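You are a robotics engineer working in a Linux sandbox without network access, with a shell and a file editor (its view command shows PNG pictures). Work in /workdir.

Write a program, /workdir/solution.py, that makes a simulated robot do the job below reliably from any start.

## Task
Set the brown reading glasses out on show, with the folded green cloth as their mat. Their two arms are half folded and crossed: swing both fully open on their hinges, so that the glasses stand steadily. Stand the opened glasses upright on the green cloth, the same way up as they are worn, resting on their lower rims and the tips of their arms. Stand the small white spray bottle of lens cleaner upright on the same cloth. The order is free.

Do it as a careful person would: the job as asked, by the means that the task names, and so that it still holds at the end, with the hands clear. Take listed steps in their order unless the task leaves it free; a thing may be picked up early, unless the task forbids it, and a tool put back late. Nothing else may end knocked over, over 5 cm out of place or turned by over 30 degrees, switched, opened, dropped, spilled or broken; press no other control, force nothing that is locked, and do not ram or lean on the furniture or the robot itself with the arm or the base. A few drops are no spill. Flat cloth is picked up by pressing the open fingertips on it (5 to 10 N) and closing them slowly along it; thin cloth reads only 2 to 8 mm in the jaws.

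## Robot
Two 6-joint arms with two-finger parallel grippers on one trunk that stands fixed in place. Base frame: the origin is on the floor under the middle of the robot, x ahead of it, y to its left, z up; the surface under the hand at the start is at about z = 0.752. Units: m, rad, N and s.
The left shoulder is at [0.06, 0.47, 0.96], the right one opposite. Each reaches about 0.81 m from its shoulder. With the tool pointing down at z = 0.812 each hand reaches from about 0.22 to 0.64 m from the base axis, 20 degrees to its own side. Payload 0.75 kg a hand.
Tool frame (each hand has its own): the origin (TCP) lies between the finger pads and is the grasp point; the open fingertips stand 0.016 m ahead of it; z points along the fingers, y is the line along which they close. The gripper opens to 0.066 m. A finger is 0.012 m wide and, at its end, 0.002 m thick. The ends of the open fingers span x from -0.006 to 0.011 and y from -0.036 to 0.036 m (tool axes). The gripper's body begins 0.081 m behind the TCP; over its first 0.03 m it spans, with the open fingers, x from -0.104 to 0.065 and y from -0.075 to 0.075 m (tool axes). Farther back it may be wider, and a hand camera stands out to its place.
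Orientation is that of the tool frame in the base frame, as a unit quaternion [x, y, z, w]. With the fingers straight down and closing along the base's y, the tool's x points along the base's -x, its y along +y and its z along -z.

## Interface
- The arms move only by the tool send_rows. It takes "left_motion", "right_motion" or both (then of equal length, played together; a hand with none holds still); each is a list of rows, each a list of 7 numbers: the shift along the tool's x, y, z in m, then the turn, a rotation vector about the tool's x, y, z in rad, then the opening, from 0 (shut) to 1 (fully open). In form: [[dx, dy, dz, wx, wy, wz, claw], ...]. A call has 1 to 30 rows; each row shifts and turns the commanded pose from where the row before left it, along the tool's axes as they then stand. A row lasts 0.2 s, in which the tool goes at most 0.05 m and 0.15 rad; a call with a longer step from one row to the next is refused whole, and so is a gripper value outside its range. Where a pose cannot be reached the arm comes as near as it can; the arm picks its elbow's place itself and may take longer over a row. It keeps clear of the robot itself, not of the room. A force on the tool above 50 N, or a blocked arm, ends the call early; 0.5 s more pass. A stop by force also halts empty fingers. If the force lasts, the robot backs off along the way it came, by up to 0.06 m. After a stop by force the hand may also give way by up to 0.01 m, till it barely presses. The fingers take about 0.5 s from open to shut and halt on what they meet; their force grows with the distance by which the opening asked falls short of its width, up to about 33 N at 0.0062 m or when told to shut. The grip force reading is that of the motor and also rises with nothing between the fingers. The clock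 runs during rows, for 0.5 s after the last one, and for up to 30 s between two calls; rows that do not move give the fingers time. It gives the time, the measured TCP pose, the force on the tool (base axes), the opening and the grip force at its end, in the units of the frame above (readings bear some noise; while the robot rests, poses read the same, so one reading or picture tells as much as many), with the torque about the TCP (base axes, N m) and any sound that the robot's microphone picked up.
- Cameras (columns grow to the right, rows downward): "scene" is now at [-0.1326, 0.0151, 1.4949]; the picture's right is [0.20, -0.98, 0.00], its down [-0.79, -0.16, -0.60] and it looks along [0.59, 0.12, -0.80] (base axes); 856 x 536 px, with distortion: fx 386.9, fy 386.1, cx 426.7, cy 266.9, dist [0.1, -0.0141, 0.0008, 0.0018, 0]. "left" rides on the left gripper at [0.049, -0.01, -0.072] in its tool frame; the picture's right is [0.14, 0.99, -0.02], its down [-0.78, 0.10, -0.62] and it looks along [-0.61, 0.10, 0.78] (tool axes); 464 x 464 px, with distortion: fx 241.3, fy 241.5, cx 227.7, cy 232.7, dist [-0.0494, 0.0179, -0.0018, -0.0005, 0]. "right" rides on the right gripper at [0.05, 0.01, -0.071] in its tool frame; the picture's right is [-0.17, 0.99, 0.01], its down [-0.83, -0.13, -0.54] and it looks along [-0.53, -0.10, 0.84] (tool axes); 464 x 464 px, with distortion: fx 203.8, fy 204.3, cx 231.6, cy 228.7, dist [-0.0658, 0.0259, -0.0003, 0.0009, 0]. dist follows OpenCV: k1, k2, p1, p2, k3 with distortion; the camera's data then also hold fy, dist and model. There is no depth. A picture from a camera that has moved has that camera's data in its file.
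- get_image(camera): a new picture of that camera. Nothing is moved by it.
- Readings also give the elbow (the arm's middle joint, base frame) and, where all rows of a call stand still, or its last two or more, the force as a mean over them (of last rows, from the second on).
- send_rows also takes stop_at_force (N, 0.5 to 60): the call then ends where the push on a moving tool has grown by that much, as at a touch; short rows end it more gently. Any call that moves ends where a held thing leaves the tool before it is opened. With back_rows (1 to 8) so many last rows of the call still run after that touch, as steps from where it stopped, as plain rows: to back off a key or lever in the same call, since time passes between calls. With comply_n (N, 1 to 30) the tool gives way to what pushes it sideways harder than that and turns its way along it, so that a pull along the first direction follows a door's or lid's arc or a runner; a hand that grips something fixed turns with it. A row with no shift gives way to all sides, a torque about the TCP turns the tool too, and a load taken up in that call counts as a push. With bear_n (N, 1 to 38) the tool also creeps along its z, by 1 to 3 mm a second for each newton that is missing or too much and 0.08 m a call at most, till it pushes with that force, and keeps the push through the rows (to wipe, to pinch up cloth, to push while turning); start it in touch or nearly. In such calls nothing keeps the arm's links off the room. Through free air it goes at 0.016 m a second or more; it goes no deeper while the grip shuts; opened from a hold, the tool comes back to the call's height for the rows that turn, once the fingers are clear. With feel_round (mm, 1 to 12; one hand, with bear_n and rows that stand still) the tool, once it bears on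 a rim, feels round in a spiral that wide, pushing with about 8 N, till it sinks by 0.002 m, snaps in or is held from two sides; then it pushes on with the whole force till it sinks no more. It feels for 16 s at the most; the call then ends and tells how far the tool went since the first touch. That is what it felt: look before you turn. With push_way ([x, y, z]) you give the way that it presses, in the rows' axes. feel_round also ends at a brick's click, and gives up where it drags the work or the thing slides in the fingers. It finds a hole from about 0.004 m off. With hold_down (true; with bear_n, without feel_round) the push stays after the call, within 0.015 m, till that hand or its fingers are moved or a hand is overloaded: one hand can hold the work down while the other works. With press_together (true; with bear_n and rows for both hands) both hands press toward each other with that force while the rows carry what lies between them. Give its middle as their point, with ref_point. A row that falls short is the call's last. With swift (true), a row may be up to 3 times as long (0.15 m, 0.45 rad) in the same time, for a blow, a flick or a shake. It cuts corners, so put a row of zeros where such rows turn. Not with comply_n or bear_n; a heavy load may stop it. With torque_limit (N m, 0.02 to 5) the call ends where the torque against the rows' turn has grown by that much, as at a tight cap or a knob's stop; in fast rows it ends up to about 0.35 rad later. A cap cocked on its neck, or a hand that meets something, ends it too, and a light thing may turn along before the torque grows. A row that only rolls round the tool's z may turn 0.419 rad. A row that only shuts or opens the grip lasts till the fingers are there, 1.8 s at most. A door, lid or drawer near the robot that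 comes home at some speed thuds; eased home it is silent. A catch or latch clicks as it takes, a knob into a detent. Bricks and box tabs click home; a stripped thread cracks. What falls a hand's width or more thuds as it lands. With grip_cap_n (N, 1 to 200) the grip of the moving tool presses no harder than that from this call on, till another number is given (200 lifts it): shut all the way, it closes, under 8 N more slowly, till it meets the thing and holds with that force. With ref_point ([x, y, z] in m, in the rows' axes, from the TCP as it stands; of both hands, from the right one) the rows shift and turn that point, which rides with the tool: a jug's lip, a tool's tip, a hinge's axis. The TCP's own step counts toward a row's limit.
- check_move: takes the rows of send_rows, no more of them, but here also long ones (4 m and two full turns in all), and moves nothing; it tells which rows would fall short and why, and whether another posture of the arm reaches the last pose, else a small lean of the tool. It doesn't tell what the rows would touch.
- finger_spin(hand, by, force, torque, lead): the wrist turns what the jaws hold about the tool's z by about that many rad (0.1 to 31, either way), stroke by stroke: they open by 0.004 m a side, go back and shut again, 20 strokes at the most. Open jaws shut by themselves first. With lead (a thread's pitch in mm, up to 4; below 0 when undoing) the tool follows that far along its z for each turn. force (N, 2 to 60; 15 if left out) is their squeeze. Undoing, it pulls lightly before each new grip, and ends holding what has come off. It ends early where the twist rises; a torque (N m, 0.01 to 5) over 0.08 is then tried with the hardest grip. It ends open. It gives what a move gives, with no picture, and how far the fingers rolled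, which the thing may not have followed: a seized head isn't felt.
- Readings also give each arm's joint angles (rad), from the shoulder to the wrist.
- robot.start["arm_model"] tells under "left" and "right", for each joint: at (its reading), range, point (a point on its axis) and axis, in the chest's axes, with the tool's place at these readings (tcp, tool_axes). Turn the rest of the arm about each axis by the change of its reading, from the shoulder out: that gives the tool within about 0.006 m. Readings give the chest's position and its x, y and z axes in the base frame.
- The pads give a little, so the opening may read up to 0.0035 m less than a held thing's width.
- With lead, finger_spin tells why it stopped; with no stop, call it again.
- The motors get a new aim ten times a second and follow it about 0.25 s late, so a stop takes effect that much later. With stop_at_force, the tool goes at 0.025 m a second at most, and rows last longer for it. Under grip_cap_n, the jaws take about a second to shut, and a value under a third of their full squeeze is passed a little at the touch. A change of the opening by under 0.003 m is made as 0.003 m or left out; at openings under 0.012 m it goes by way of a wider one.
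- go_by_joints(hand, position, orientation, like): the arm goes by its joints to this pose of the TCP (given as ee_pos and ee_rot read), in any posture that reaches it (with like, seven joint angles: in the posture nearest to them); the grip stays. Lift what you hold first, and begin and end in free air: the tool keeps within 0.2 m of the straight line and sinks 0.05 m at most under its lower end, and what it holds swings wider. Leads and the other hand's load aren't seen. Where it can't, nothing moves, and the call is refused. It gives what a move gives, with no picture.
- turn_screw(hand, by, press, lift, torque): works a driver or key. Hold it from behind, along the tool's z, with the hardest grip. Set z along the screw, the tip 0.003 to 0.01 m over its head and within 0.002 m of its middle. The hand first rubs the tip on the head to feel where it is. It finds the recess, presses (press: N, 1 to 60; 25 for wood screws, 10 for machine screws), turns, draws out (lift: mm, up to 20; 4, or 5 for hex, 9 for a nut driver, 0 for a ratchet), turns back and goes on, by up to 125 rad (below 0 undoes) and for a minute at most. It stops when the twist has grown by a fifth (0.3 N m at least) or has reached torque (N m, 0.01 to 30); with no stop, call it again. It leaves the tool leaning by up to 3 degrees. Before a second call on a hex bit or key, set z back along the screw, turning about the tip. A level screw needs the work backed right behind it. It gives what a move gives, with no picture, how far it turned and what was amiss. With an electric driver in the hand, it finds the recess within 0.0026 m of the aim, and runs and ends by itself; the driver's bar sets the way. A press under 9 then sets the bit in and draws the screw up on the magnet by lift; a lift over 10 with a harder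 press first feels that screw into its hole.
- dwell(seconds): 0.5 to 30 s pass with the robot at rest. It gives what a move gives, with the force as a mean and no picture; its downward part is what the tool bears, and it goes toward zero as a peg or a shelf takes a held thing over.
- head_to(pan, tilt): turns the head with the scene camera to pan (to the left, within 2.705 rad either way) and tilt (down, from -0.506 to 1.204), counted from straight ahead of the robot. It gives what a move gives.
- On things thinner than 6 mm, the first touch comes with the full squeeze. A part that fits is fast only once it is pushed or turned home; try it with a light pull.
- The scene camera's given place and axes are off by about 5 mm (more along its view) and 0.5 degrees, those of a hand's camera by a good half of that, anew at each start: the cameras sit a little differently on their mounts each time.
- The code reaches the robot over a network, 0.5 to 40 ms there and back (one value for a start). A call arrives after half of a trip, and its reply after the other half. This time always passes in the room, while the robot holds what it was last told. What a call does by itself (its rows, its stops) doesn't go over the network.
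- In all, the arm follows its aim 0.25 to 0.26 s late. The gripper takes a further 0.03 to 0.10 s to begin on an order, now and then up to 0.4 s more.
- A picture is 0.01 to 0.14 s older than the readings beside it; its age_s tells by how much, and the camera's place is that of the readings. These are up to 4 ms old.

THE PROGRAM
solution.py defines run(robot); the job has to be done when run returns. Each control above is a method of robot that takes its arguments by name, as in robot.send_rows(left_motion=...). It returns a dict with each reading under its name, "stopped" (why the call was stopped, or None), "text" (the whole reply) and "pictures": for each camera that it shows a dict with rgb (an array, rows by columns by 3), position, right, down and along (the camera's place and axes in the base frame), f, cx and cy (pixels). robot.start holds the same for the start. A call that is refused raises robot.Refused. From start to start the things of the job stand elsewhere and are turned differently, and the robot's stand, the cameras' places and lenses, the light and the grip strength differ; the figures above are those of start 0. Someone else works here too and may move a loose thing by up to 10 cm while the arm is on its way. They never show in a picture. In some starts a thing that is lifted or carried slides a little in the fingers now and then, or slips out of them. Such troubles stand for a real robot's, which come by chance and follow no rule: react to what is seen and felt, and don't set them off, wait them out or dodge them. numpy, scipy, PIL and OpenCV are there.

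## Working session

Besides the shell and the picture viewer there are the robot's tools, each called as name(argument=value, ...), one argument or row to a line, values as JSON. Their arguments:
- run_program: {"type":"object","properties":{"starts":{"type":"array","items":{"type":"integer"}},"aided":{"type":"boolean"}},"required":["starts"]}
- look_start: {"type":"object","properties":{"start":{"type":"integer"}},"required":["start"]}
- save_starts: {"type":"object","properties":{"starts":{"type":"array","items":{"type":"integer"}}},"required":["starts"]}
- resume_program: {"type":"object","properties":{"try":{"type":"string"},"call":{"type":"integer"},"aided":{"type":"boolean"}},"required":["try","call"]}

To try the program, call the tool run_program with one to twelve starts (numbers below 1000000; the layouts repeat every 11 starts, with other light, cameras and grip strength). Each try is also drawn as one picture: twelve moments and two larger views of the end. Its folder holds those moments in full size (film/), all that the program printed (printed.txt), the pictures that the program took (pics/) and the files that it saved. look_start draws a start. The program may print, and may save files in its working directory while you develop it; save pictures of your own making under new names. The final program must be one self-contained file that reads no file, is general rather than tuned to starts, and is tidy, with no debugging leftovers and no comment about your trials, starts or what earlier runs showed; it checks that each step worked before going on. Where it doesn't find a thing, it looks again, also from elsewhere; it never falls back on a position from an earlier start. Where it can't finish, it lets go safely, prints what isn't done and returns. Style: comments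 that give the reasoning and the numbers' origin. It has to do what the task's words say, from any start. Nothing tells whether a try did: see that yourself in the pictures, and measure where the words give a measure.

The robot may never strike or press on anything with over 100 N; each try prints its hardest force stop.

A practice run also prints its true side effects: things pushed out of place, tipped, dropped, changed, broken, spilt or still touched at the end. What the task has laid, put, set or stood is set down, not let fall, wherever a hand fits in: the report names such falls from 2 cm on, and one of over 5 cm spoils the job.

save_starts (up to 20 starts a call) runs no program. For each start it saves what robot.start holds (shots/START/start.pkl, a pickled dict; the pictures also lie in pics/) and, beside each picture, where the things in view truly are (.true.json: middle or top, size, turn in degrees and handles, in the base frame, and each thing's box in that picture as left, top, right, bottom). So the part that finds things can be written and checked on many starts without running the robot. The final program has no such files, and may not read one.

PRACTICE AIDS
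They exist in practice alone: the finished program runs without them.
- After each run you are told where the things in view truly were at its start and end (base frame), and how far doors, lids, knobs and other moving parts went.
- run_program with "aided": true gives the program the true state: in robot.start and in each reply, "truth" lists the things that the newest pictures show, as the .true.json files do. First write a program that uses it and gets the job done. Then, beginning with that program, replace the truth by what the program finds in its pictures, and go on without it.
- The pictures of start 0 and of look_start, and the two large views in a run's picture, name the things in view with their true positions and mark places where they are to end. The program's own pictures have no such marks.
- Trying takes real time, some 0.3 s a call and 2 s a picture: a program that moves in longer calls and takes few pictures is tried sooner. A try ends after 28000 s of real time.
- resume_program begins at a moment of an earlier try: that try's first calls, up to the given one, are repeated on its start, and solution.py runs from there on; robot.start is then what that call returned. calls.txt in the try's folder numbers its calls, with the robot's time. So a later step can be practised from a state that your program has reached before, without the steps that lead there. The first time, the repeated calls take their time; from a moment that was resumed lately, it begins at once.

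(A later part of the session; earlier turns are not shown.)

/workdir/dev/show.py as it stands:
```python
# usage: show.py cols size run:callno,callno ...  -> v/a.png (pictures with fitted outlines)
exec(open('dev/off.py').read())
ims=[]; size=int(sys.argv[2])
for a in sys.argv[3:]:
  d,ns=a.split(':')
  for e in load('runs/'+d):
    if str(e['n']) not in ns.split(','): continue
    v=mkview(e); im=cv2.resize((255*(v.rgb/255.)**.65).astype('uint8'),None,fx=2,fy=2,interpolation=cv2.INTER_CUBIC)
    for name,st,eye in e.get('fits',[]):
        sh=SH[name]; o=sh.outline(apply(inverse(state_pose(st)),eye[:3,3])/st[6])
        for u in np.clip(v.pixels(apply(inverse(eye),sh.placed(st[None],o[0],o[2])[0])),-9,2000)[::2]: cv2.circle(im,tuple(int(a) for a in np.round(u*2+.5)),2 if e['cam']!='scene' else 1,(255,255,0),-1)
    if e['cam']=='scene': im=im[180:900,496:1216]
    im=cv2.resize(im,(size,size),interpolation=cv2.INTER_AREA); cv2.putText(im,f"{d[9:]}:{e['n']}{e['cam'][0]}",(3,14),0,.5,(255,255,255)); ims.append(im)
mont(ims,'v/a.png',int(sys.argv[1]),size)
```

```bash
cd /workdir && awk '($1>=101 && $1<=112) || ($1>=203 && $1<=212) || ($1>=237 && $1<=248)' runs/034_start310/moves.txt | cut -c1-190; python3 dev/show.py 3 420 034_start310:201,211,215
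```

```text
102 215.8 left 1 [0.2949, 0.0147, 0.7612] [0.808, 0.946, 0.0, 1.312, 0.89, 1.204, -2.082] F [15.0, -15.3, -10.1] gap 0.0277 14.7 other 0.066
103 216.5 left 1 [0.2959, 0.0143, 0.7556] [0.806, 0.953, 0.0, 1.321, 0.906, 1.182, -2.101] F [4.9, -4.5, 4.1] gap 0.0277 14.4 other 0.066
104 217.4 left 2 [0.2952, 0.0151, 0.7526] [0.805, 0.962, 0.0, 1.316, 0.904, 1.187, -2.098] F [-15.1, 13.4, 6.5] gap 0.0277 14.5 other 0.066
105 218.3 left 2 [0.2975, 0.014, 0.7557] [0.805, 0.958, 0.0, 1.306, 0.895, 1.192, -2.087] F [2.3, -2.4, -9.0] gap 0.0277 14.3 other 0.066
106 219.3 left 2 [0.2977, 0.0137, 0.7561] [0.805, 0.958, 0.0, 1.306, 0.899, 1.192, -2.094] F [7.2, -8.1, -7.2] gap 0.0277 14.6 other 0.066
107 223.2 left 17 [0.2979, 0.0131, 0.7418] [0.803, 0.993, 0.0, 1.293, 0.911, 1.178, -2.112] F [12.5, -14.6, -11.8] gap 0.0277 14.4 other 0.066
108 224.0 left 1 [0.2978, 0.0132, 0.7417] [0.803, 0.993, 0.0, 1.293, 0.911, 1.178, -2.112] F [3.8, -4.2, -3.1] gap 0.0277 14.8 other 0.066
109 225.3 left 4 [0.2972, 0.0138, 0.7418] [0.805, 0.993, 0.0, 1.293, 0.909, 1.182, -2.107] F [-9.1, 8.3, 1.4] gap 0.0284 3.1 other 0.066
110 227.6 left 8 [0.2975, 0.0137, 0.7416] [0.803, 0.993, 0.0, 1.293, 0.909, 1.18, -2.108] F [-2.2, 1.7, 0.0] gap 0.0403 0.1 other 0.066
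112 228.9 left 1 [0.2975, 0.0137, 0.7416] [0.803, 0.993, 0.0, 1.293, 0.909, 1.18, -2.108] F [-1.9, 2.3, -0.8] gap 0.0583 0.0 other 0.066
204 387.8 left 1 [0.2947, 0.0193, 0.7561] [1.11, 0.696, 0.0, 1.616, -0.087, 0.583, 0.44] F [-7.0, 15.8, 3.6] gap 0.0279 14.3 other 0.0658
205 388.5 left 1 [0.2964, 0.018, 0.7523] [1.107, 0.705, 0.0, 1.613, -0.087, 0.569, 0.442] F [-3.3, 7.7, 4.2] gap 0.0279 13.7 other 0.0658
206 389.5 left 2 [0.2951, 0.0191, 0.7505] [1.108, 0.709, 0.0, 1.613, -0.082, 0.574, 0.443] F [-6.4, 14.3, 3.7] gap 0.0279 13.8 other 0.0658
207 393.4 left 17 [0.2953, 0.0185, 0.738] [1.11, 0.738, 0.0, 1.611, -0.101, 0.545, 0.449] F [7.4, -13.4, -7.7] gap 0.0279 13.8 other 0.0658
208 394.1 left 1 [0.2958, 0.0186, 0.7381] [1.112, 0.738, 0.0, 1.611, -0.108, 0.545, 0.45] F [2.9, -6.5, -1.0] gap 0.0279 13.3 other 0.0658
209 395.5 left 4 [0.2952, 0.0183, 0.738] [1.11, 0.738, 0.0, 1.611, -0.099, 0.543, 0.445] F [1.6, -3.7, -1.7] gap 0.0284 3.2 other 0.0658
210 397.8 left 8 [0.2951, 0.0182, 0.738] [1.11, 0.738, 0.0, 1.611, -0.099, 0.543, 0.445] F [1.1, -3.8, -0.9] gap 0.0403 0.1 other 0.0658
212 399.0 left 1 [0.2957, 0.0183, 0.7381] [1.11, 0.738, 0.0, 1.611, -0.105, 0.543, 0.449] F [3.4, -7.0, -2.0] gap 0.0583 0.0 other 0.0658
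238 448.4 left 1 [0.2925, 0.0173, 0.7569] [1.004, 0.925, 0.0, 1.15, 0.253, 1.241, -2.213] F [14.1, -21.7, -8.4] gap 0.0279 12.8 other 0.0658
239 449.2 left 1 [0.2931, 0.0143, 0.7543] [1.004, 0.929, 0.0, 1.152, 0.262, 1.218, -2.222] F [-3.9, 7.6, 4.5] gap 0.0279 13.3 other 0.0658
240 450.1 left 2 [0.2916, 0.0163, 0.7479] [1.004, 0.942, 0.0, 1.147, 0.26, 1.223, -2.222] F [-12.8, 18.6, 3.7] gap 0.0279 13.0 other 0.0658
241 451.0 left 2 [0.2937, 0.0153, 0.7523] [1.004, 0.942, 0.0, 1.129, 0.253, 1.243, -2.215] F [-2.0, 3.3, -8.8] gap 0.0279 13.1 other 0.0658
242 452.0 left 2 [0.2928, 0.0159, 0.7507] [1.004, 0.937, 0.0, 1.145, 0.257, 1.225, -2.218] F [14.4, -22.7, -7.4] gap 0.0279 12.7 other 0.0658
243 455.9 left 17 [0.2915, 0.0144, 0.7379] [1.004, 0.963, 0.0, 1.143, 0.267, 1.201, -2.224] F [10.7, -16.0, -8.0] gap 0.0279 12.6 other 0.0658
244 456.6 left 1 [0.2902, 0.0159, 0.7377] [1.004, 0.963, 0.0, 1.147, 0.269, 1.206, -2.224] F [-5.3, 9.6, -1.6] gap 0.0279 12.6 other 0.0658
245 458.0 left 4 [0.2905, 0.0155, 0.7376] [1.004, 0.963, 0.0, 1.147, 0.267, 1.204, -2.224] F [-0.6, 1.6, -2.3] gap 0.0284 3.8 other 0.0658
246 460.5 left 8 [0.2892, 0.0158, 0.7373] [1.004, 0.963, 0.0, 1.148, 0.272, 1.206, -2.227] F [6.2, -8.6, -3.9] gap 0.0403 0.1 other 0.0658
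248 461.7 left 1 [0.2892, 0.0158, 0.7374] [1.004, 0.963, 0.0, 1.148, 0.272, 1.206, -2.227] F [2.3, -3.2, -2.3] gap 0.0583 0.1 other 0.0658
```

View /workdir/v/a.png

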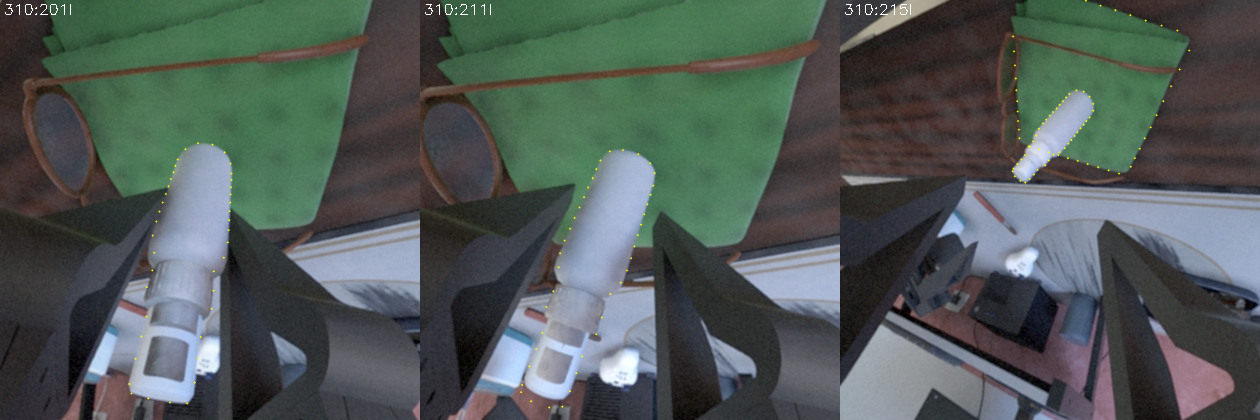

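run_program(
  starts=[320,321,322,323,324,325,326,327,328,329,330,331],
  aided=true,
)

```text
start 320: the program ran to its end; ended at 282 s after 149 calls; force stops 0; side effects: none; picture: runs/035_start320/film.png
truly, at the start (base frame, m): reading glasses left temple middle [0.476, -0.122, 0.814], turned to 35.1 degrees (shut 84.0, open 0.0); reading glasses right temple middle [0.482, -0.152, 0.814], turned to 41.1 degrees (shut 88.0, open 0.0); reading glasses middle [0.553, -0.14, 0.816], turned 90.0 degrees; folded cleaning cloth middle [0.39, 0.196, 0.801]; spray bottle middle [0.594, 0.129, 0.836], turned -115.0 degrees; spray cap middle [0.594, 0.129, 0.895], turned -115.0 degrees; spray pump middle [0.594, 0.129, 0.844], turned -115.0 degrees; cleaner lid middle [0.609, -0.429, 0.889], turned to -0.0 degrees (shut 0.0, open 98.0); cleaner start button middle [0.546, -0.494, 0.879], slid to -0.0 (shut 0.0, open 0.002)
truly, at the end (base frame, m): reading glasses left temple middle [0.42, 0.126, 0.828], turned to 0.5 degrees (shut 84.0, open 0.0); reading glasses right temple middle [0.407, 0.264, 0.829], turned to 0.0 degrees (shut 88.0, open 0.0); reading glasses middle [0.32, 0.185, 0.827], turned -84.0 degrees; folded cleaning cloth middle [0.39, 0.196, 0.8]; spray bottle middle [0.391, 0.194, 0.847], turned -28.0 degrees; cleaner start button middle [0.546, -0.494, 0.879], slid to -0.0 (shut 0.0, open 0.002); cleaner lid middle [0.609, -0.429, 0.889], turned to -0.0 degrees (shut 0.0, open 98.0); spray button middle [0.39, 0.194, 0.909], slid to -0.0 (shut 0.0, open 0.004); spray cap middle [0.39, 0.194, 0.906], turned -28.0 degrees; ultrasonic cleaner middle [0.598, -0.43, 0.835], turned -89.0 degrees; spray pump middle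 [0.391, 0.194, 0.855], turned -28.0 degrees
truly, parts that move: reading glasses left temple turns from 84 (shut) to 0 (open) degrees: 35.1 at the start, -0 to 35.1 on the way, 0.5 at the end; reading glasses right temple turns from 88 (shut) to 0 (open) degrees: 41.1 at the start, -0 to 41.2 on the way, 0 at the end; cleaner lid turns from 0 (shut) to 98 (open) degrees: -0 at the start, -0 to -0 on the way, -0 at the end; cleaner start button slides from 0 (shut) to 2 (open) mm: -0 at the start, -0 to -0 on the way, -0 at the end; blue glasses case lid turns from 0 (shut) to 100 (open) degrees: 100 at the start, 100 to 100 on the way, 100 at the end; thumb stick turns from 0 (shut) to 20 (open) degrees: 0 at the start, 0 to 0 on the way, 0 at the end; spray button slides from 0 (shut) to 4 (open) mm: -0 at the start, -0 to -0 on the way, -0 at the end; grey sunglasses right temple turns from 88 (shut) to 0 (open) degrees: 88.4 at the start, 88.4 to 88.4 on the way, 88.4 at the end
Done.
TRUE feet [5 8 6 5] z 15 tilt [0 1] fold [0.5 0.0] bottle tilt 0 in 72
cpu 28 desk 0.7893 [-0.8 0.2 0.4 1.5 -0.3 -0.3] [1.2 0.2 0.3 -3.6 0.9 2.2]

start 321: the program ran to its end; ended at 237 s after 115 calls; force stops 0; side effects: none; picture: runs/035_start321/film.png
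truly, at the start (base frame, m): reading glasses left temple middle [0.473, -0.133, 0.704], turned to 34.8 degrees (shut 84.0, open 0.0); reading glasses right temple middle [0.502, -0.129, 0.705], turned to 40.8 degrees (shut 88.0, open 0.0); reading glasses middle [0.494, -0.064, 0.705], turned 177.0 degrees; folded cleaning cloth middle [0.292, 0.019, 0.691]; spray bottle middle [0.53, 0.073, 0.722], turned -113.0 degrees; spray cap middle [0.53, 0.073, 0.774], turned -113.0 degrees; cleaner lid middle [0.498, -0.426, 0.768], turned to -0.0 degrees (shut 0.0, open 98.0); spray pump middle [0.53, 0.073, 0.729], turned -113.0 degrees; lens brush middle [0.491, -0.211, 0.689], turned 16.0 degrees; cleaner start button middle [0.438, -0.478, 0.76], slid to -0.0 (shut 0.0, open 0.001); ultrasonic cleaner middle [0.488, -0.425, 0.722], turned -93.0 degrees; lower controller button middle [0.659, -0.228, 0.727], slid to -0.0 (shut 0.0, open 0.001); upper controller button middle [0.662, -0.243, 0.728], slid to -0.0 (shut 0.0, open 0.001); game controller middle [0.64, -0.204, 0.706], turned -134.0 degrees; thumb stick middle [0.678, -0.22, 0.732], turned to 0.0 degrees (shut 0.0, open 20.0); keyboard middle [0.66, -0.498, 0.949], turned -91.0 degrees
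truly, at the end (base frame, m): reading glasses left temple middle [0.362, 0.01, 0.717], turned to -0.0 degrees (shut 84.0, open 0.0); reading glasses right temple middle [0.247, 0.061, 0.715], turned to 0.0 degrees (shut 88.0, open 0.0); reading glasses middle [0.27, -0.043, 0.716], turned -24.0 degrees; folded cleaning cloth middle [0.293, 0.018, 0.69]; spray bottle middle [0.297, 0.015, 0.732], turned 166.0 degrees; cleaner start button middle [0.438, -0.478, 0.76], slid to -0.0 (shut 0.0, open 0.001); keyboard middle [0.66, -0.498, 0.949], turned -91.0 degrees; cleaner lid middle [0.498, -0.426, 0.768], turned to -0.0 degrees (shut 0.0, open 98.0); refill cap middle [0.437, -0.639, 0.779], turned -49.0 degrees; ultrasonic cleaner middle [0.488, -0.425, 0.722], turned -93.0 degrees
truly, parts that move: reading glasses left temple turns from 84 (shut) to 0 (open) degrees: 34.8 at the start, -0 to 34.8 on the way, -0 at the end; reading glasses right temple turns from 88 (shut) to 0 (open) degrees: 40.8 at the start, -0 to 40.9 on the way, 0 at the end; cleaner lid turns from 0 (shut) to 98 (open) degrees: -0 at the start, -0 to -0 on the way, -0 at the end; cleaner start button slides from 0 (shut) to 1 (open) mm: -0 at the start, -0 to -0 on the way, -0 at the end; lower controller button slides from 0 (shut) to 1 (open) mm: -0 at the start, -0 to -0 on the way, -0 at the end; upper controller button slides from 0 (shut) to 1 (open) mm: -0 at the start, -0 to -0 on the way, -0 at the end; thumb stick turns from 0 (shut) to 20 (open) degrees: 0 at the start, 0 to 0 on the way, 0 at the end; monitor power button slides from 0 (shut) to 1 (open) mm: -0 at the start, -0 to -0 on the way, -0 at the end
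Done.
TRUE feet [3 3 2 5] z 14 tilt [-1 1] fold [-0.0 0.0] bottle tilt 4 in 65
cpu 24 desk 0.6841 [-0.8 0.0 -0.3 2.3 -0.0 4.7] [0.0 0.8 -0.9 -0.5 1.2 0.5]

start 322: the simulator could not run this start; take another

start 323: the program ran to its end; ended at 219 s after 112 calls; force stops 0; side effects: none; picture: runs/035_start323/film.png
truly, at the start (base frame, m): reading glasses left temple middle [0.486, -0.035, 0.714], turned to 41.7 degrees (shut 84.0, open 0.0); reading glasses right temple middle [0.51, -0.035, 0.714], turned to 35.9 degrees (shut 88.0, open 0.0); reading glasses middle [0.483, 0.022, 0.714], turned -168.0 degrees; folded cleaning cloth middle [0.281, 0.071, 0.703]; spray bottle middle [0.526, 0.144, 0.734], turned -114.0 degrees; spray cap middle [0.526, 0.144, 0.787], turned -114.0 degrees; spray pump middle [0.526, 0.144, 0.741], turned -114.0 degrees; cleaner lid middle [0.526, -0.358, 0.781], turned to -0.0 degrees (shut 0.0, open 98.0); cleaner start button middle [0.468, -0.413, 0.773], slid to -0.0 (shut 0.0, open 0.001); lens brush middle [0.557, -0.144, 0.701], turned 31.0 degrees; grey sunglasses middle [0.653, 0.225, 0.711], turned -100.0 degrees; ultrasonic cleaner middle [0.516, -0.358, 0.734], turned -91.0 degrees; blue glasses case middle [0.647, 0.227, 0.705], turned -99.0 degrees; blue glasses case lid middle [0.695, 0.219, 0.74], turned to 100.0 degrees (shut 0.0, open 100.0)
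truly, at the end (base frame, m): reading glasses left temple middle [0.31, 0.131, 0.726], turned to -0.0 degrees (shut 84.0, open 0.0); reading glasses right temple middle [0.231, 0.052, 0.729], turned to -0.0 degrees (shut 88.0, open 0.0); reading glasses middle [0.324, 0.038, 0.728], turned 45.0 degrees; folded cleaning cloth middle [0.281, 0.071, 0.702]; spray bottle middle [0.283, 0.073, 0.745], turned -150.0 degrees; cleaner start button middle [0.468, -0.413, 0.773], slid to -0.0 (shut 0.0, open 0.001); cleaner lid middle [0.526, -0.358, 0.781], turned to -0.0 degrees (shut 0.0, open 98.0); refill cap middle [0.446, -0.604, 0.788], turned -80.0 degrees; keyboard middle [0.708, -0.458, 0.964], turned -91.0 degrees; ultrasonic cleaner middle [0.516, -0.358, 0.734], turned -91.0 degrees; refill bottle middle [0.446, -0.604, 0.744], turned -80.0 degrees
truly, parts that move: reading glasses left temple turns from 84 (shut) to 0 (open) degrees: 41.7 at the start, -0 to 42.3 on the way, -0 at the end; reading glasses right temple turns from 88 (shut) to 0 (open) degrees: 35.9 at the start, -0 to 35.9 on the way, -0 at the end; cleaner lid turns from 0 (shut) to 98 (open) degrees: -0 at the start, -0 to -0 on the way, -0 at the end; cleaner start button slides from 0 (shut) to 1 (open) mm: -0 at the start, -0 to -0 on the way, -0 at the end; blue glasses case lid turns from 0 (shut) to 100 (open) degrees: 100 at the start, 100 to 100 on the way, 100 at the end; lower controller button slides from 0 (shut) to 1 (open) mm: -0 at the start, -0 to -0 on the way, -0 at the end; thumb stick turns from 0 (shut) to 20 (open) degrees: 0 at the start, 0 to 0 on the way, 0 at the end; upper controller button slides from 0 (shut) to 1 (open) mm: -0 at the start, -0 to -0 on the way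, -0 at the end
Done.
TRUE feet [14 15 8 7] z 16 tilt [1 -0] fold [-0.0 -0.0] bottle tilt 2 in 64
cpu 25 desk 0.6982 [2.6 -0.0 -0.8 -6.5 2.3 -1.0] [0.9 -0.2 0.1 -3.5 0.7 -1.8]

start 324: the program ran to its end; ended at 243 s after 127 calls; force stops 0; side effects: none; picture: runs/035_start324/film.png
truly, at the start (base frame, m): reading glasses left temple middle [0.54, -0.18, 0.814], turned to 41.7 degrees (shut 84.0, open 0.0); reading glasses right temple middle [0.535, -0.208, 0.814], turned to 35.8 degrees (shut 88.0, open 0.0); reading glasses middle [0.609, -0.19, 0.814], turned 91.0 degrees; folded cleaning cloth middle [0.372, 0.058, 0.8]; spray bottle middle [0.63, -0.056, 0.835], turned -110.0 degrees; spray cap middle [0.63, -0.056, 0.894], turned -110.0 degrees; spray pump middle [0.63, -0.056, 0.843], turned -110.0 degrees
truly, at the end (base frame, m): reading glasses left temple middle [0.449, 0.066, 0.828], turned to -0.0 degrees (shut 84.0, open 0.0); reading glasses right temple middle [0.316, 0.094, 0.828], turned to -0.0 degrees (shut 88.0, open 0.0); reading glasses middle [0.364, -0.01, 0.828], turned -12.0 degrees; folded cleaning cloth middle [0.372, 0.058, 0.799]; spray bottle middle [0.372, 0.07, 0.846], turned -112.0 degrees; cleaner start button middle [0.52, -0.653, 0.878], slid to -0.0 (shut 0.0, open 0.002); cleaner lid middle [0.589, -0.595, 0.887], turned to -0.0 degrees (shut 0.0, open 98.0); ultrasonic cleaner middle [0.578, -0.595, 0.834], turned -94.0 degrees; lens brush middle [0.641, -0.428, 0.798], turned -12.0 degrees
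truly, parts that move: reading glasses left temple turns from 84 (shut) to 0 (open) degrees: 41.7 at the start, -0 to 45.5 on the way, -0 at the end; reading glasses right temple turns from 88 (shut) to 0 (open) degrees: 35.8 at the start, -0 to 35.8 on the way, -0 at the end; cleaner lid turns from 0 (shut) to 98 (open) degrees: -0 at the start, -0 to -0 on the way, -0 at the end; cleaner start button slides from 0 (shut) to 2 (open) mm: -0 at the start, -0 to -0 on the way, -0 at the end; thumb stick turns from 0 (shut) to 20 (open) degrees: 0 at the start, 0 to 0 on the way, 0 at the end; blue glasses case lid turns from 0 (shut) to 100 (open) degrees: 100 at the start, 100 to 100 on the way, 100 at the end; lower controller button slides from 0 (shut) to 2 (open) mm: -0 at the start, -0 to -0 on the way, -0 at the end; upper controller button slides from 0 (shut) to 2 (open) mm: -0 at the start, -0 to -0 on the way, -0 at the end
Done.
TRUE feet [7 9 7 8] z 17 tilt [0 0] fold [-0.0 -0.0] bottle tilt 2 in 66
cpu 25 desk 0.7907 [0.7 0.2 -0.4 0.3 1.3 -3.0] [-1.2 0.4 -0.4 3.9 -1.1 3.9]

start 325: the program ran to its end; ended at 250 s after 125 calls; force stops 0; side effects: none; picture: runs/035_start325/film.png
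truly, at the start (base frame, m): reading glasses left temple middle [0.588, 0.388, 0.82], turned to 34.1 degrees (shut 84.0, open 0.0); reading glasses right temple middle [0.619, 0.383, 0.82], turned to 41.3 degrees (shut 88.0, open 0.0); reading glasses middle [0.635, 0.451, 0.821], turned 158.0 degrees; folded cleaning cloth middle [0.394, 0.513, 0.807]; spray bottle middle [0.634, 0.621, 0.842], turned -101.0 degrees; cleaner start button middle [0.569, -0.021, 0.886], slid to -0.0 (shut 0.0, open 0.002); cleaner lid middle [0.633, 0.046, 0.896], turned to -0.0 degrees (shut 0.0, open 98.0); ultrasonic cleaner middle [0.621, 0.045, 0.842], turned -88.0 degrees; refill cap middle [0.573, -0.198, 0.904], turned -104.0 degrees; refill bottle middle [0.573, -0.198, 0.854], turned -104.0 degrees
truly, at the end (base frame, m): reading glasses left temple middle [0.338, 0.572, 0.834], turned to 0.0 degrees (shut 84.0, open 0.0); reading glasses right temple middle [0.396, 0.449, 0.836], turned to 0.0 degrees (shut 88.0, open 0.0); reading glasses middle [0.45, 0.55, 0.835], turned 115.0 degrees; folded cleaning cloth middle [0.394, 0.513, 0.806]; spray bottle middle [0.396, 0.511, 0.853], turned 148.0 degrees; spray button middle [0.397, 0.512, 0.917], slid to -0.0 (shut 0.0, open 0.004); spray cap middle [0.397, 0.512, 0.914], turned 148.0 degrees; spray pump middle [0.396, 0.511, 0.862], turned 148.0 degrees; refill cap middle [0.573, -0.198, 0.904], turned -104.0 degrees; funnel middle [0.587, -0.385, 0.825], turned -88.0 degrees; measuring jug middle [0.625, -0.566, 0.874], turned -88.0 degrees; refill cap middle [0.688, -0.371, 0.903], turned -78.0 degrees; refill bottle middle [0.573, -0.198, 0.854], turned -104.0 degrees; empty refill bottle middle [0.688, -0.371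, 0.852], turned -78.0 degrees
truly, parts that move: reading glasses left temple turns from 84 (shut) to 0 (open) degrees: 34.1 at the start, -0 to 34.1 on the way, 0 at the end; reading glasses right temple turns from 88 (shut) to 0 (open) degrees: 41.3 at the start, -0 to 42 on the way, 0 at the end; cleaner start button slides from 0 (shut) to 2 (open) mm: -0 at the start, -0 to -0 on the way, -0 at the end; cleaner lid turns from 0 (shut) to 98 (open) degrees: -0 at the start, -0 to -0 on the way, -0 at the end; thumb stick turns from 0 (shut) to 20 (open) degrees: 0 at the start, 0 to 0 on the way, 0 at the end; lower controller button slides from 0 (shut) to 2 (open) mm: -0 at the start, -0 to -0 on the way, -0 at the end; upper controller button slides from 0 (shut) to 2 (open) mm: -0 at the start, -0 to -0 on the way, -0 at the end; blue glasses case lid turns from 0 (shut) to 100 (open) degrees: 100 at the start, 100 to 100 on the way, 100 at the end
Done.
TRUE feet [10 13 8 5] z 17 tilt [1 1] fold [0.0 0.0] bottle tilt 1 in 67
cpu 25 desk 0.7978 [-1.1 -0.1 -0.0 4.3 -0.5 -1.5] [-0.2 0.4 -1.0 1.9 -1.5 -0.8]

start 326: the simulator could not run this start; take another

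start 327: the program ran to its end; ended at 235 s after 124 calls; force stops 0; side effects: none; picture: runs/035_start327/film.png
truly, at the start (base frame, m): reading glasses left temple middle [0.687, -0.251, 0.823], turned to 35.0 degrees (shut 84.0, open 0.0); reading glasses right temple middle [0.71, -0.234, 0.823], turned to 41.0 degrees (shut 88.0, open 0.0); reading glasses middle [0.673, -0.18, 0.823], turned -155.0 degrees; folded cleaning cloth middle [0.41, -0.047, 0.81]; spray bottle middle [0.644, -0.068, 0.846], turned -122.0 degrees; spray cap middle [0.644, -0.068, 0.905], turned -122.0 degrees; spray pump middle [0.644, -0.068, 0.854], turned -122.0 degrees; lens brush middle [0.712, -0.367, 0.808], turned 29.0 degrees; cleaner lid middle [0.664, -0.615, 0.899], turned to -0.0 degrees (shut 0.0, open 98.0); ultrasonic cleaner middle [0.653, -0.616, 0.845], turned -86.0 degrees; cleaner start button middle [0.603, -0.683, 0.889], slid to -0.0 (shut 0.0, open 0.002)
truly, at the end (base frame, m): reading glasses left temple middle [0.461, -0.098, 0.837], turned to 0.0 degrees (shut 84.0, open 0.0); reading glasses right temple middle [0.408, 0.016, 0.837], turned to 0.0 degrees (shut 88.0, open 0.0); reading glasses middle [0.357, -0.076, 0.837], turned -65.0 degrees; folded cleaning cloth middle [0.41, -0.046, 0.809]; spray bottle middle [0.411, -0.048, 0.856], turned -13.0 degrees; spray button middle [0.411, -0.05, 0.919], slid to -0.0 (shut 0.0, open 0.004); spray cap middle [0.411, -0.05, 0.916], turned -13.0 degrees; spray pump middle [0.411, -0.049, 0.865], turned -13.0 degrees
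truly, parts that move: reading glasses left temple turns from 84 (shut) to 0 (open) degrees: 35 at the start, -0 to 35 on the way, 0 at the end; reading glasses right temple turns from 88 (shut) to 0 (open) degrees: 41 at the start, -0 to 44.2 on the way, 0 at the end; cleaner lid turns from 0 (shut) to 98 (open) degrees: -0 at the start, -0 to -0 on the way, -0 at the end; cleaner start button slides from 0 (shut) to 2 (open) mm: -0 at the start, -0 to -0 on the way, -0 at the end; blue glasses case lid turns from 0 (shut) to 100 (open) degrees: 100 at the start, 100 to 100 on the way, 100 at the end; spray button slides from 0 (shut) to 4 (open) mm: -0 at the start, -0 to -0 on the way, -0 at the end; thumb stick turns from 0 (shut) to 20 (open) degrees: 0 at the start, 0 to 0 on the way, 0 at the end; lower controller button slides from 0 (shut) to 2 (open) mm: -0 at the start, -0 to -0 on the way, -0 at the end
Done.
TRUE feet [15 17 9 9] z 17 tilt [0 1] fold [0.0 0.0] bottle tilt 1 in 70
cpu 23 desk 0.7968 [-0.9 0.1 0.2 2.9 -1.1 -1.6] [-1.1 0.6 -0.5 3.2 0.9 0.6]

start 328: the program ran to its end; ended at 250 s after 155 calls; force stops 0; side effects: none; picture: runs/035_start328/film.png
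truly, at the start (base frame, m): reading glasses left temple middle [0.472, -0.064, 0.762], turned to 34.8 degrees (shut 84.0, open 0.0); reading glasses right temple middle [0.5, -0.053, 0.762], turned to 40.7 degrees (shut 88.0, open 0.0); reading glasses middle [0.475, 0.009, 0.762], turned -168.0 degrees; folded cleaning cloth middle [0.285, 0.186, 0.748]; spray bottle middle [0.487, 0.153, 0.782], turned -88.0 degrees; spray cap middle [0.487, 0.153, 0.838], turned -88.0 degrees; spray pump middle [0.487, 0.153, 0.79], turned -88.0 degrees; lens brush middle [0.593, -0.203, 0.747], turned -72.0 degrees; cleaner lid middle [0.543, -0.379, 0.832], turned to -0.0 degrees (shut 0.0, open 98.0); ultrasonic cleaner middle [0.532, -0.38, 0.781], turned -86.0 degrees; cleaner start button middle [0.486, -0.444, 0.823], slid to -0.0 (shut 0.0, open 0.002); grey sunglasses middle [0.617, 0.253, 0.757], turned -95.0 degrees; blue glasses case middle [0.61, 0.254, 0.75], turned -94.0 degrees; blue glasses case lid middle [0.663, 0.251, 0.788], turned to 100.0 degrees (shut 0.0, open 100.0)
truly, at the end (base frame, m): reading glasses left temple middle [0.242, 0.228, 0.776], turned to -0.0 degrees (shut 84.0, open 0.0); reading glasses right temple middle [0.3, 0.114, 0.777], turned to 1.1 degrees (shut 88.0, open 0.0); reading glasses middle [0.349, 0.21, 0.776], turned 117.0 degrees; folded cleaning cloth middle [0.285, 0.186, 0.748]; spray bottle middle [0.282, 0.188, 0.797], turned 52.0 degrees; spray button middle [0.28, 0.19, 0.856], slid to -0.0 (shut 0.0, open 0.004); spray cap middle [0.281, 0.19, 0.853], turned 52.0 degrees; spray pump middle [0.281, 0.188, 0.805], turned 52.0 degrees; grey sunglasses middle [0.617, 0.253, 0.757], turned -95.0 degrees; blue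 glasses case middle [0.61, 0.254, 0.75], turned -94.0 degrees; blue glasses case lid middle [0.663, 0.251, 0.788], turned to 100.0 degrees (shut 0.0, open 100.0)
truly, parts that move: reading glasses left temple turns from 84 (shut) to 0 (open) degrees: 34.8 at the start, -0 to 34.8 on the way, -0 at the end; reading glasses right temple turns from 88 (shut) to 0 (open) degrees: 40.7 at the start, 1.1 to 41.7 on the way, 1.1 at the end; cleaner lid turns from 0 (shut) to 98 (open) degrees: -0 at the start, -0 to -0 on the way, -0 at the end; cleaner start button slides from 0 (shut) to 2 (open) mm: -0 at the start, -0 to -0 on the way, -0 at the end; blue glasses case lid turns from 0 (shut) to 100 (open) degrees: 100 at the start, 100 to 100 on the way, 100 at the end; brown glasses case lid turns from 0 (shut) to 94 (open) degrees: 94 at the start, 94 to 94 on the way, 94 at the end; thumb stick turns from 0 (shut) to 20 (open) degrees: 0 at the start, 0 to 0 on the way, 0 at the end; grey sunglasses right temple turns from 88 (shut) to 0 (open) degrees: 88.5 at the start, 88.5 to 88.5 on the way, 88.5 at the end
ow 1 (row 1: the arm would meet the robot's body; short by 0.039 m and 0.017 rad)"]
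#128 !! ["right hand out of reach, approached as far as the arm can: row 1 (row 1: the arm would meet the robot's body; short by 0.037 m and 0.017 rad)"]
#130 !! ["right hand out of reach, approached as far as the arm can: row 1 (row 1: the arm would meet the robot's body; short by 0.036 m and 0.017 rad)"]
#132 !! ["right hand out of reach, approached as far as the arm can: row 1 (row 1: the arm would meet the robot's body; short by 0.037 m and 0.017 rad)"]
#134 !! ["right hand out of reach, approached as far as the arm can: row 1 (row 1: the arm would meet the robot's body; short by 0.036 m and 0.017 rad)"]
#136 !! ["right hand out of reach, approached as far as the arm can: row 1 (row 1: the arm would meet the robot's body; short by 0.036 m and 0.017 rad)"]
#138 !! ["right hand out of reach, approached as far as the arm can: row 1 (row 1: the arm would meet the robot's body; short by 0.037 m and 0.017 rad)"]
#140 !! ["right hand out of reach, approached as far as the arm can: row 1 (row 1: the arm would meet the robot's body; short by 0.037 m and 0.017 rad)"]
#142 !! ["right hand out of reach, approached as far as the arm can: row 1 (row 1: the arm would meet the robot's body; short by 0.037 m and 0.017 rad)"]
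#144 !! ["right hand out of reach, approached as far as the arm can: row 1 (row 1: the arm would meet the robot's body; short by 0.038 m and 0.017 rad)"]
#146 !! ["right hand out of reach, approached as far as the arm can: row 1 (row 1: the arm would meet the robot's body; short by 0.038 m and 0.017 rad)"]
#148 !! ["right hand out of reach, approached as far as the arm can: row 1 (row 1: the arm would meet the robot's body; short by 0.034 m and 0.017 rad)"]
#150 !! ["right hand out of reach, approached as far as the arm can: row 1 (row 1: the arm would meet the robot's body; short by 0.038 m and 0.017 rad)"]
#152 !! ["right hand out of reach, approached as far as the arm can: row 1 (row 1: the arm would meet the robot's body; short by 0.038 m and 0.017 rad)"]
#154 !! ["right hand out of reach, approached as far as the arm can: row 1 (row 1: the arm would meet the robot's body; short by 0.038 m and 0.017 rad)"]
The hands could not be parked: the right hand fell short of its aim
Not done: the bottle could not be found
TRUE feet [7 7 8 7] z 17 tilt [0 1] fold [-0.0 1.1] bottle tilt 2 in 62
cpu 24 desk 0.7442 [0.2 -0.0 -0.1 -0.7 -0.4 0.7] [0.8 -0.1 -0.2 -1.4 -0.5 -2.0]

start 329: the program ran to its end; ended at 229 s after 118 calls; force stops 0; side effects: none; picture: runs/035_start329/film.png
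truly, at the start (base frame, m): reading glasses left temple middle [0.691, -0.32, 0.826], turned to 41.5 degrees (shut 84.0, open 0.0); reading glasses right temple middle [0.692, -0.289, 0.826], turned to 35.4 degrees (shut 88.0, open 0.0); reading glasses middle [0.617, -0.319, 0.827], turned -82.0 degrees; folded cleaning cloth middle [0.404, -0.059, 0.811]; spray bottle middle [0.681, -0.195, 0.847], turned -91.0 degrees
truly, at the end (base frame, m): reading glasses left temple middle [0.445, -0.109, 0.841], turned to -0.0 degrees (shut 84.0, open 0.0); reading glasses right temple middle [0.397, 0.027, 0.839], turned to 0.1 degrees (shut 88.0, open 0.0); reading glasses middle [0.329, -0.074, 0.84], turned -70.0 degrees; folded cleaning cloth middle [0.404, -0.059, 0.81]; spray bottle middle [0.406, -0.057, 0.858], turned -168.0 degrees; spray cap middle [0.407, -0.056, 0.918], turned -168.0 degrees; spray pump middle [0.406, -0.057, 0.866], turned -168.0 degrees
truly, parts that move: reading glasses left temple turns from 84 (shut) to 0 (open) degrees: 41.5 at the start, -0 to 41.5 on the way, -0 at the end; reading glasses right temple turns from 88 (shut) to 0 (open) degrees: 35.4 at the start, 0.1 to 35.4 on the way, 0.1 at the end; blue glasses case lid turns from 0 (shut) to 100 (open) degrees: 100 at the start, 100 to 100 on the way, 100 at the end; spray button slides from 0 (shut) to 4 (open) mm: -0 at the start, -0 to -0 on the way, -0 at the end; grey sunglasses left temple turns from 84 (shut) to 0 (open) degrees: 83.5 at the start, 83.5 to 83.5 on the way, 83.5 at the end; lower controller button slides from 0 (shut) to 2 (open) mm: -0 at the start, -0 to -0 on the way, -0 at the end; upper controller button slides from 0 (shut) to 2 (open)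 mm: -0 at the start, -0 to -0 on the way, -0 at the end; cleaner lid turns from 0 (shut) to 98 (open) degrees: -0 at the start, -0 to -0 on the way, -0 at the end
Done.
TRUE feet [4 3 6 5] z 16 tilt [-1 1] fold [-0.0 0.1] bottle tilt 1 in 71
cpu 27 desk 0.8018 [0.1 -0.1 0.3 -0.4 -0.7 3.2] [0.5 0.7 -1.0 -0.3 -0.2 1.7]

start 330: the program ran to its end; ended at 265 s after 132 calls; force stops 0; side effects: none; picture: runs/035_start330/film.png
truly, at the start (base frame, m): reading glasses left temple middle [0.477, -0.09, 0.773], turned to 34.8 degrees (shut 84.0, open 0.0); reading glasses right temple middle [0.496, -0.109, 0.774], turned to 40.7 degrees (shut 88.0, open 0.0); reading glasses middle [0.54, -0.067, 0.774], turned 124.0 degrees; folded cleaning cloth middle [0.316, 0.162, 0.762]; spray bottle middle [0.553, 0.088, 0.795], turned -130.0 degrees; spray cap middle [0.553, 0.088, 0.852], turned -130.0 degrees; cleaner lid middle [0.488, -0.447, 0.846], turned to -0.0 degrees (shut 0.0, open 98.0); lens brush middle [0.556, -0.31, 0.76], turned -38.0 degrees; spray pump middle [0.553, 0.088, 0.803], turned -130.0 degrees; ultrasonic cleaner middle [0.477, -0.446, 0.795], turned -95.0 degrees; cleaner start button middle [0.421, -0.501, 0.836], slid to -0.0 (shut 0.0, open 0.002); thumb stick middle [0.669, -0.18, 0.806], turned to 0.0 degrees (shut 0.0, open 20.0); game controller middle [0.664, -0.224, 0.778], turned -29.0 degrees; keyboard middle [0.669, -0.489, 1.042], turned -99.0 degrees; grey sunglasses middle [0.665, 0.164, 0.77], turned -104.0 degrees; blue glasses case middle [0.659, 0.167, 0.764], turned -103.0 degrees
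truly, at the end (base frame, m): reading glasses left temple middle [0.359, 0.216, 0.788], turned to -0.0 degrees (shut 84.0, open 0.0); reading glasses right temple middle [0.263, 0.148, 0.788], turned to 0.6 degrees (shut 88.0, open 0.0); reading glasses middle [0.357, 0.116, 0.788], turned 35.0 degrees; folded cleaning cloth middle [0.317, 0.161, 0.761]; spray bottle middle [0.314, 0.165, 0.806], turned -95.0 degrees; cleaner start button middle [0.421, -0.501, 0.836], slid to -0.0 (shut 0.0, open 0.002); cleaner lid middle [0.488, -0.447, 0.846], turned to -0.0 degrees (shut 0.0, open 98.0); keyboard middle [0.669, -0.489, 1.042], turned -99.0 degrees; ultrasonic cleaner middle [0.477, -0.446, 0.795], turned -95.0 degrees; refill cap middle [0.405, -0.66, 0.853], turned -105.0 degrees; spray button middle [0.313, 0.166, 0.865], slid to -0.0 (shut 0.0, open 0.004); spray cap middle [0.313, 0.166, 0.862], turned -95.0 degrees; refill bottle middle [0.405, -0.66, 0.806], turned -105.0 degrees; lens brush middle [0.556, -0.31, 0.76], turned -38.0 degrees; spray pump middle [0.314, 0.166, 0.814], turned -95.0 degrees; monitor power button middle [0.776, -0.367, 1.127], slid to -0.0 (shut 0.0, open 0.002)
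truly, parts that move: reading glasses left temple turns from 84 (shut) to 0 (open) degrees: 34.8 at the start, -0 to 34.8 on the way, -0 at the end; reading glasses right temple turns from 88 (shut) to 0 (open) degrees: 40.7 at the start, -0 to 40.9 on the way, 0.6 at the end; cleaner lid turns from 0 (shut) to 98 (open) degrees: -0 at the start, -0 to -0 on the way, -0 at the end; cleaner start button slides from 0 (shut) to 2 (open) mm: -0 at the start, -0 to -0 on the way, -0 at the end; thumb stick turns from 0 (shut) to 20 (open) degrees: 0 at the start, 0 to 0 on the way, 0 at the end; speaker power button slides from 0 (shut) to 1 (open) mm: -0 at the start, -0 to -0 on the way, -0 at the end; blue glasses case lid turns from 0 (shut) to 100 (open) degrees: 100 at the start, 100 to 100 on the way, 100 at the end; brown glasses case lid turns from 0 (shut) to 94 (open) degrees: 94 at the start, 94 to 94 on the way, 94 at the end
Done.
TRUE feet [12 14 14 12] z 18 tilt [0 1] fold [-0.0 0.6] bottle tilt 2 in 66
cpu 28 desk 0.7556 [-0.1 -0.2 0.4 -0.0 -1.3 0.7] [0.2 0.3 -0.3 -1.8 0.7 -1.3]

start 331: the program ran to its end; ended at 292 s after 151 calls; force stops 0; side effects: none; picture: runs/035_start331/film.png
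truly, at the start (base frame, m): reading glasses left temple middle [0.475, -0.121, 0.814], turned to 34.5 degrees (shut 84.0, open 0.0); reading glasses right temple middle [0.481, -0.152, 0.814], turned to 40.6 degrees (shut 88.0, open 0.0); reading glasses middle [0.553, -0.14, 0.816], turned 90.0 degrees; folded cleaning cloth middle [0.39, 0.196, 0.801]; spray bottle middle [0.594, 0.129, 0.836], turned -115.0 degrees; spray cap middle [0.594, 0.129, 0.895], turned -115.0 degrees; spray pump middle [0.594, 0.129, 0.844], turned -115.0 degrees; grey sunglasses middle [0.724, 0.232, 0.809], turned -98.0 degrees; blue glasses case middle [0.717, 0.234, 0.803], turned -97.0 degrees
truly, at the end (base frame, m): reading glasses left temple middle [0.419, 0.126, 0.83], turned to 1.8 degrees (shut 84.0, open 0.0); reading glasses right temple middle [0.407, 0.261, 0.83], turned to 1.0 degrees (shut 88.0, open 0.0); reading glasses middle [0.319, 0.185, 0.829], turned -85.0 degrees; folded cleaning cloth middle [0.39, 0.196, 0.8]; spray bottle middle [0.388, 0.196, 0.847], turned -23.0 degrees; cleaner start button middle [0.546, -0.494, 0.879], slid to -0.0 (shut 0.0, open 0.002); cleaner lid middle [0.609, -0.429, 0.889], turned to -0.0 degrees (shut 0.0, open 98.0); spray button middle [0.389, 0.195, 0.909], slid to -0.0 (shut 0.0, open 0.004); spray cap middle [0.389, 0.195, 0.906], turned -23.0 degrees; ultrasonic cleaner middle [0.598, -0.43, 0.835], turned -89.0 degrees; spray pump middle [0.388, 0.196, 0.855], turned -23.0 degrees
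truly, parts that move: reading glasses left temple turns from 84 (shut) to 0 (open) degrees: 34.5 at the start, -0 to 34.5 on the way, 1.8 at the end; reading glasses right temple turns from 88 (shut) to 0 (open) degrees: 40.6 at the start, -0 to 40.7 on the way, 1 at the end; cleaner start button slides from 0 (shut) to 2 (open) mm: -0 at the start, -0 to -0 on the way, -0 at the end; cleaner lid turns from 0 (shut) to 98 (open) degrees: -0 at the start, -0 to -0 on the way, -0 at the end; blue glasses case lid turns from 0 (shut) to 100 (open) degrees: 100 at the start, 100 to 100 on the way, 100 at the end; spray button slides from 0 (shut) to 4 (open) mm: -0 at the start, -0 to -0 on the way, -0 at the end; grey sunglasses right temple turns from 88 (shut) to 0 (open) degrees: 88.4 at the start, 88.4 to 88.4 on the way, 88.4 at the end; grey sunglasses left temple turns from 84 (shut) to 0 (open) degrees: 83.5 at the start, 83.5 to 83.5 on the way, 83.5 at the end
Done.
TRUE feet [4 7 8 5] z 16 tilt [0 1] fold [1.8 1.0] bottle tilt 1 in 69
cpu 27 desk 0.7892 [-1.0 0.2 0.2 1.6 -0.3 0.2] [1.0 0.4 0.3 -3.8 1.2 2.7]
```

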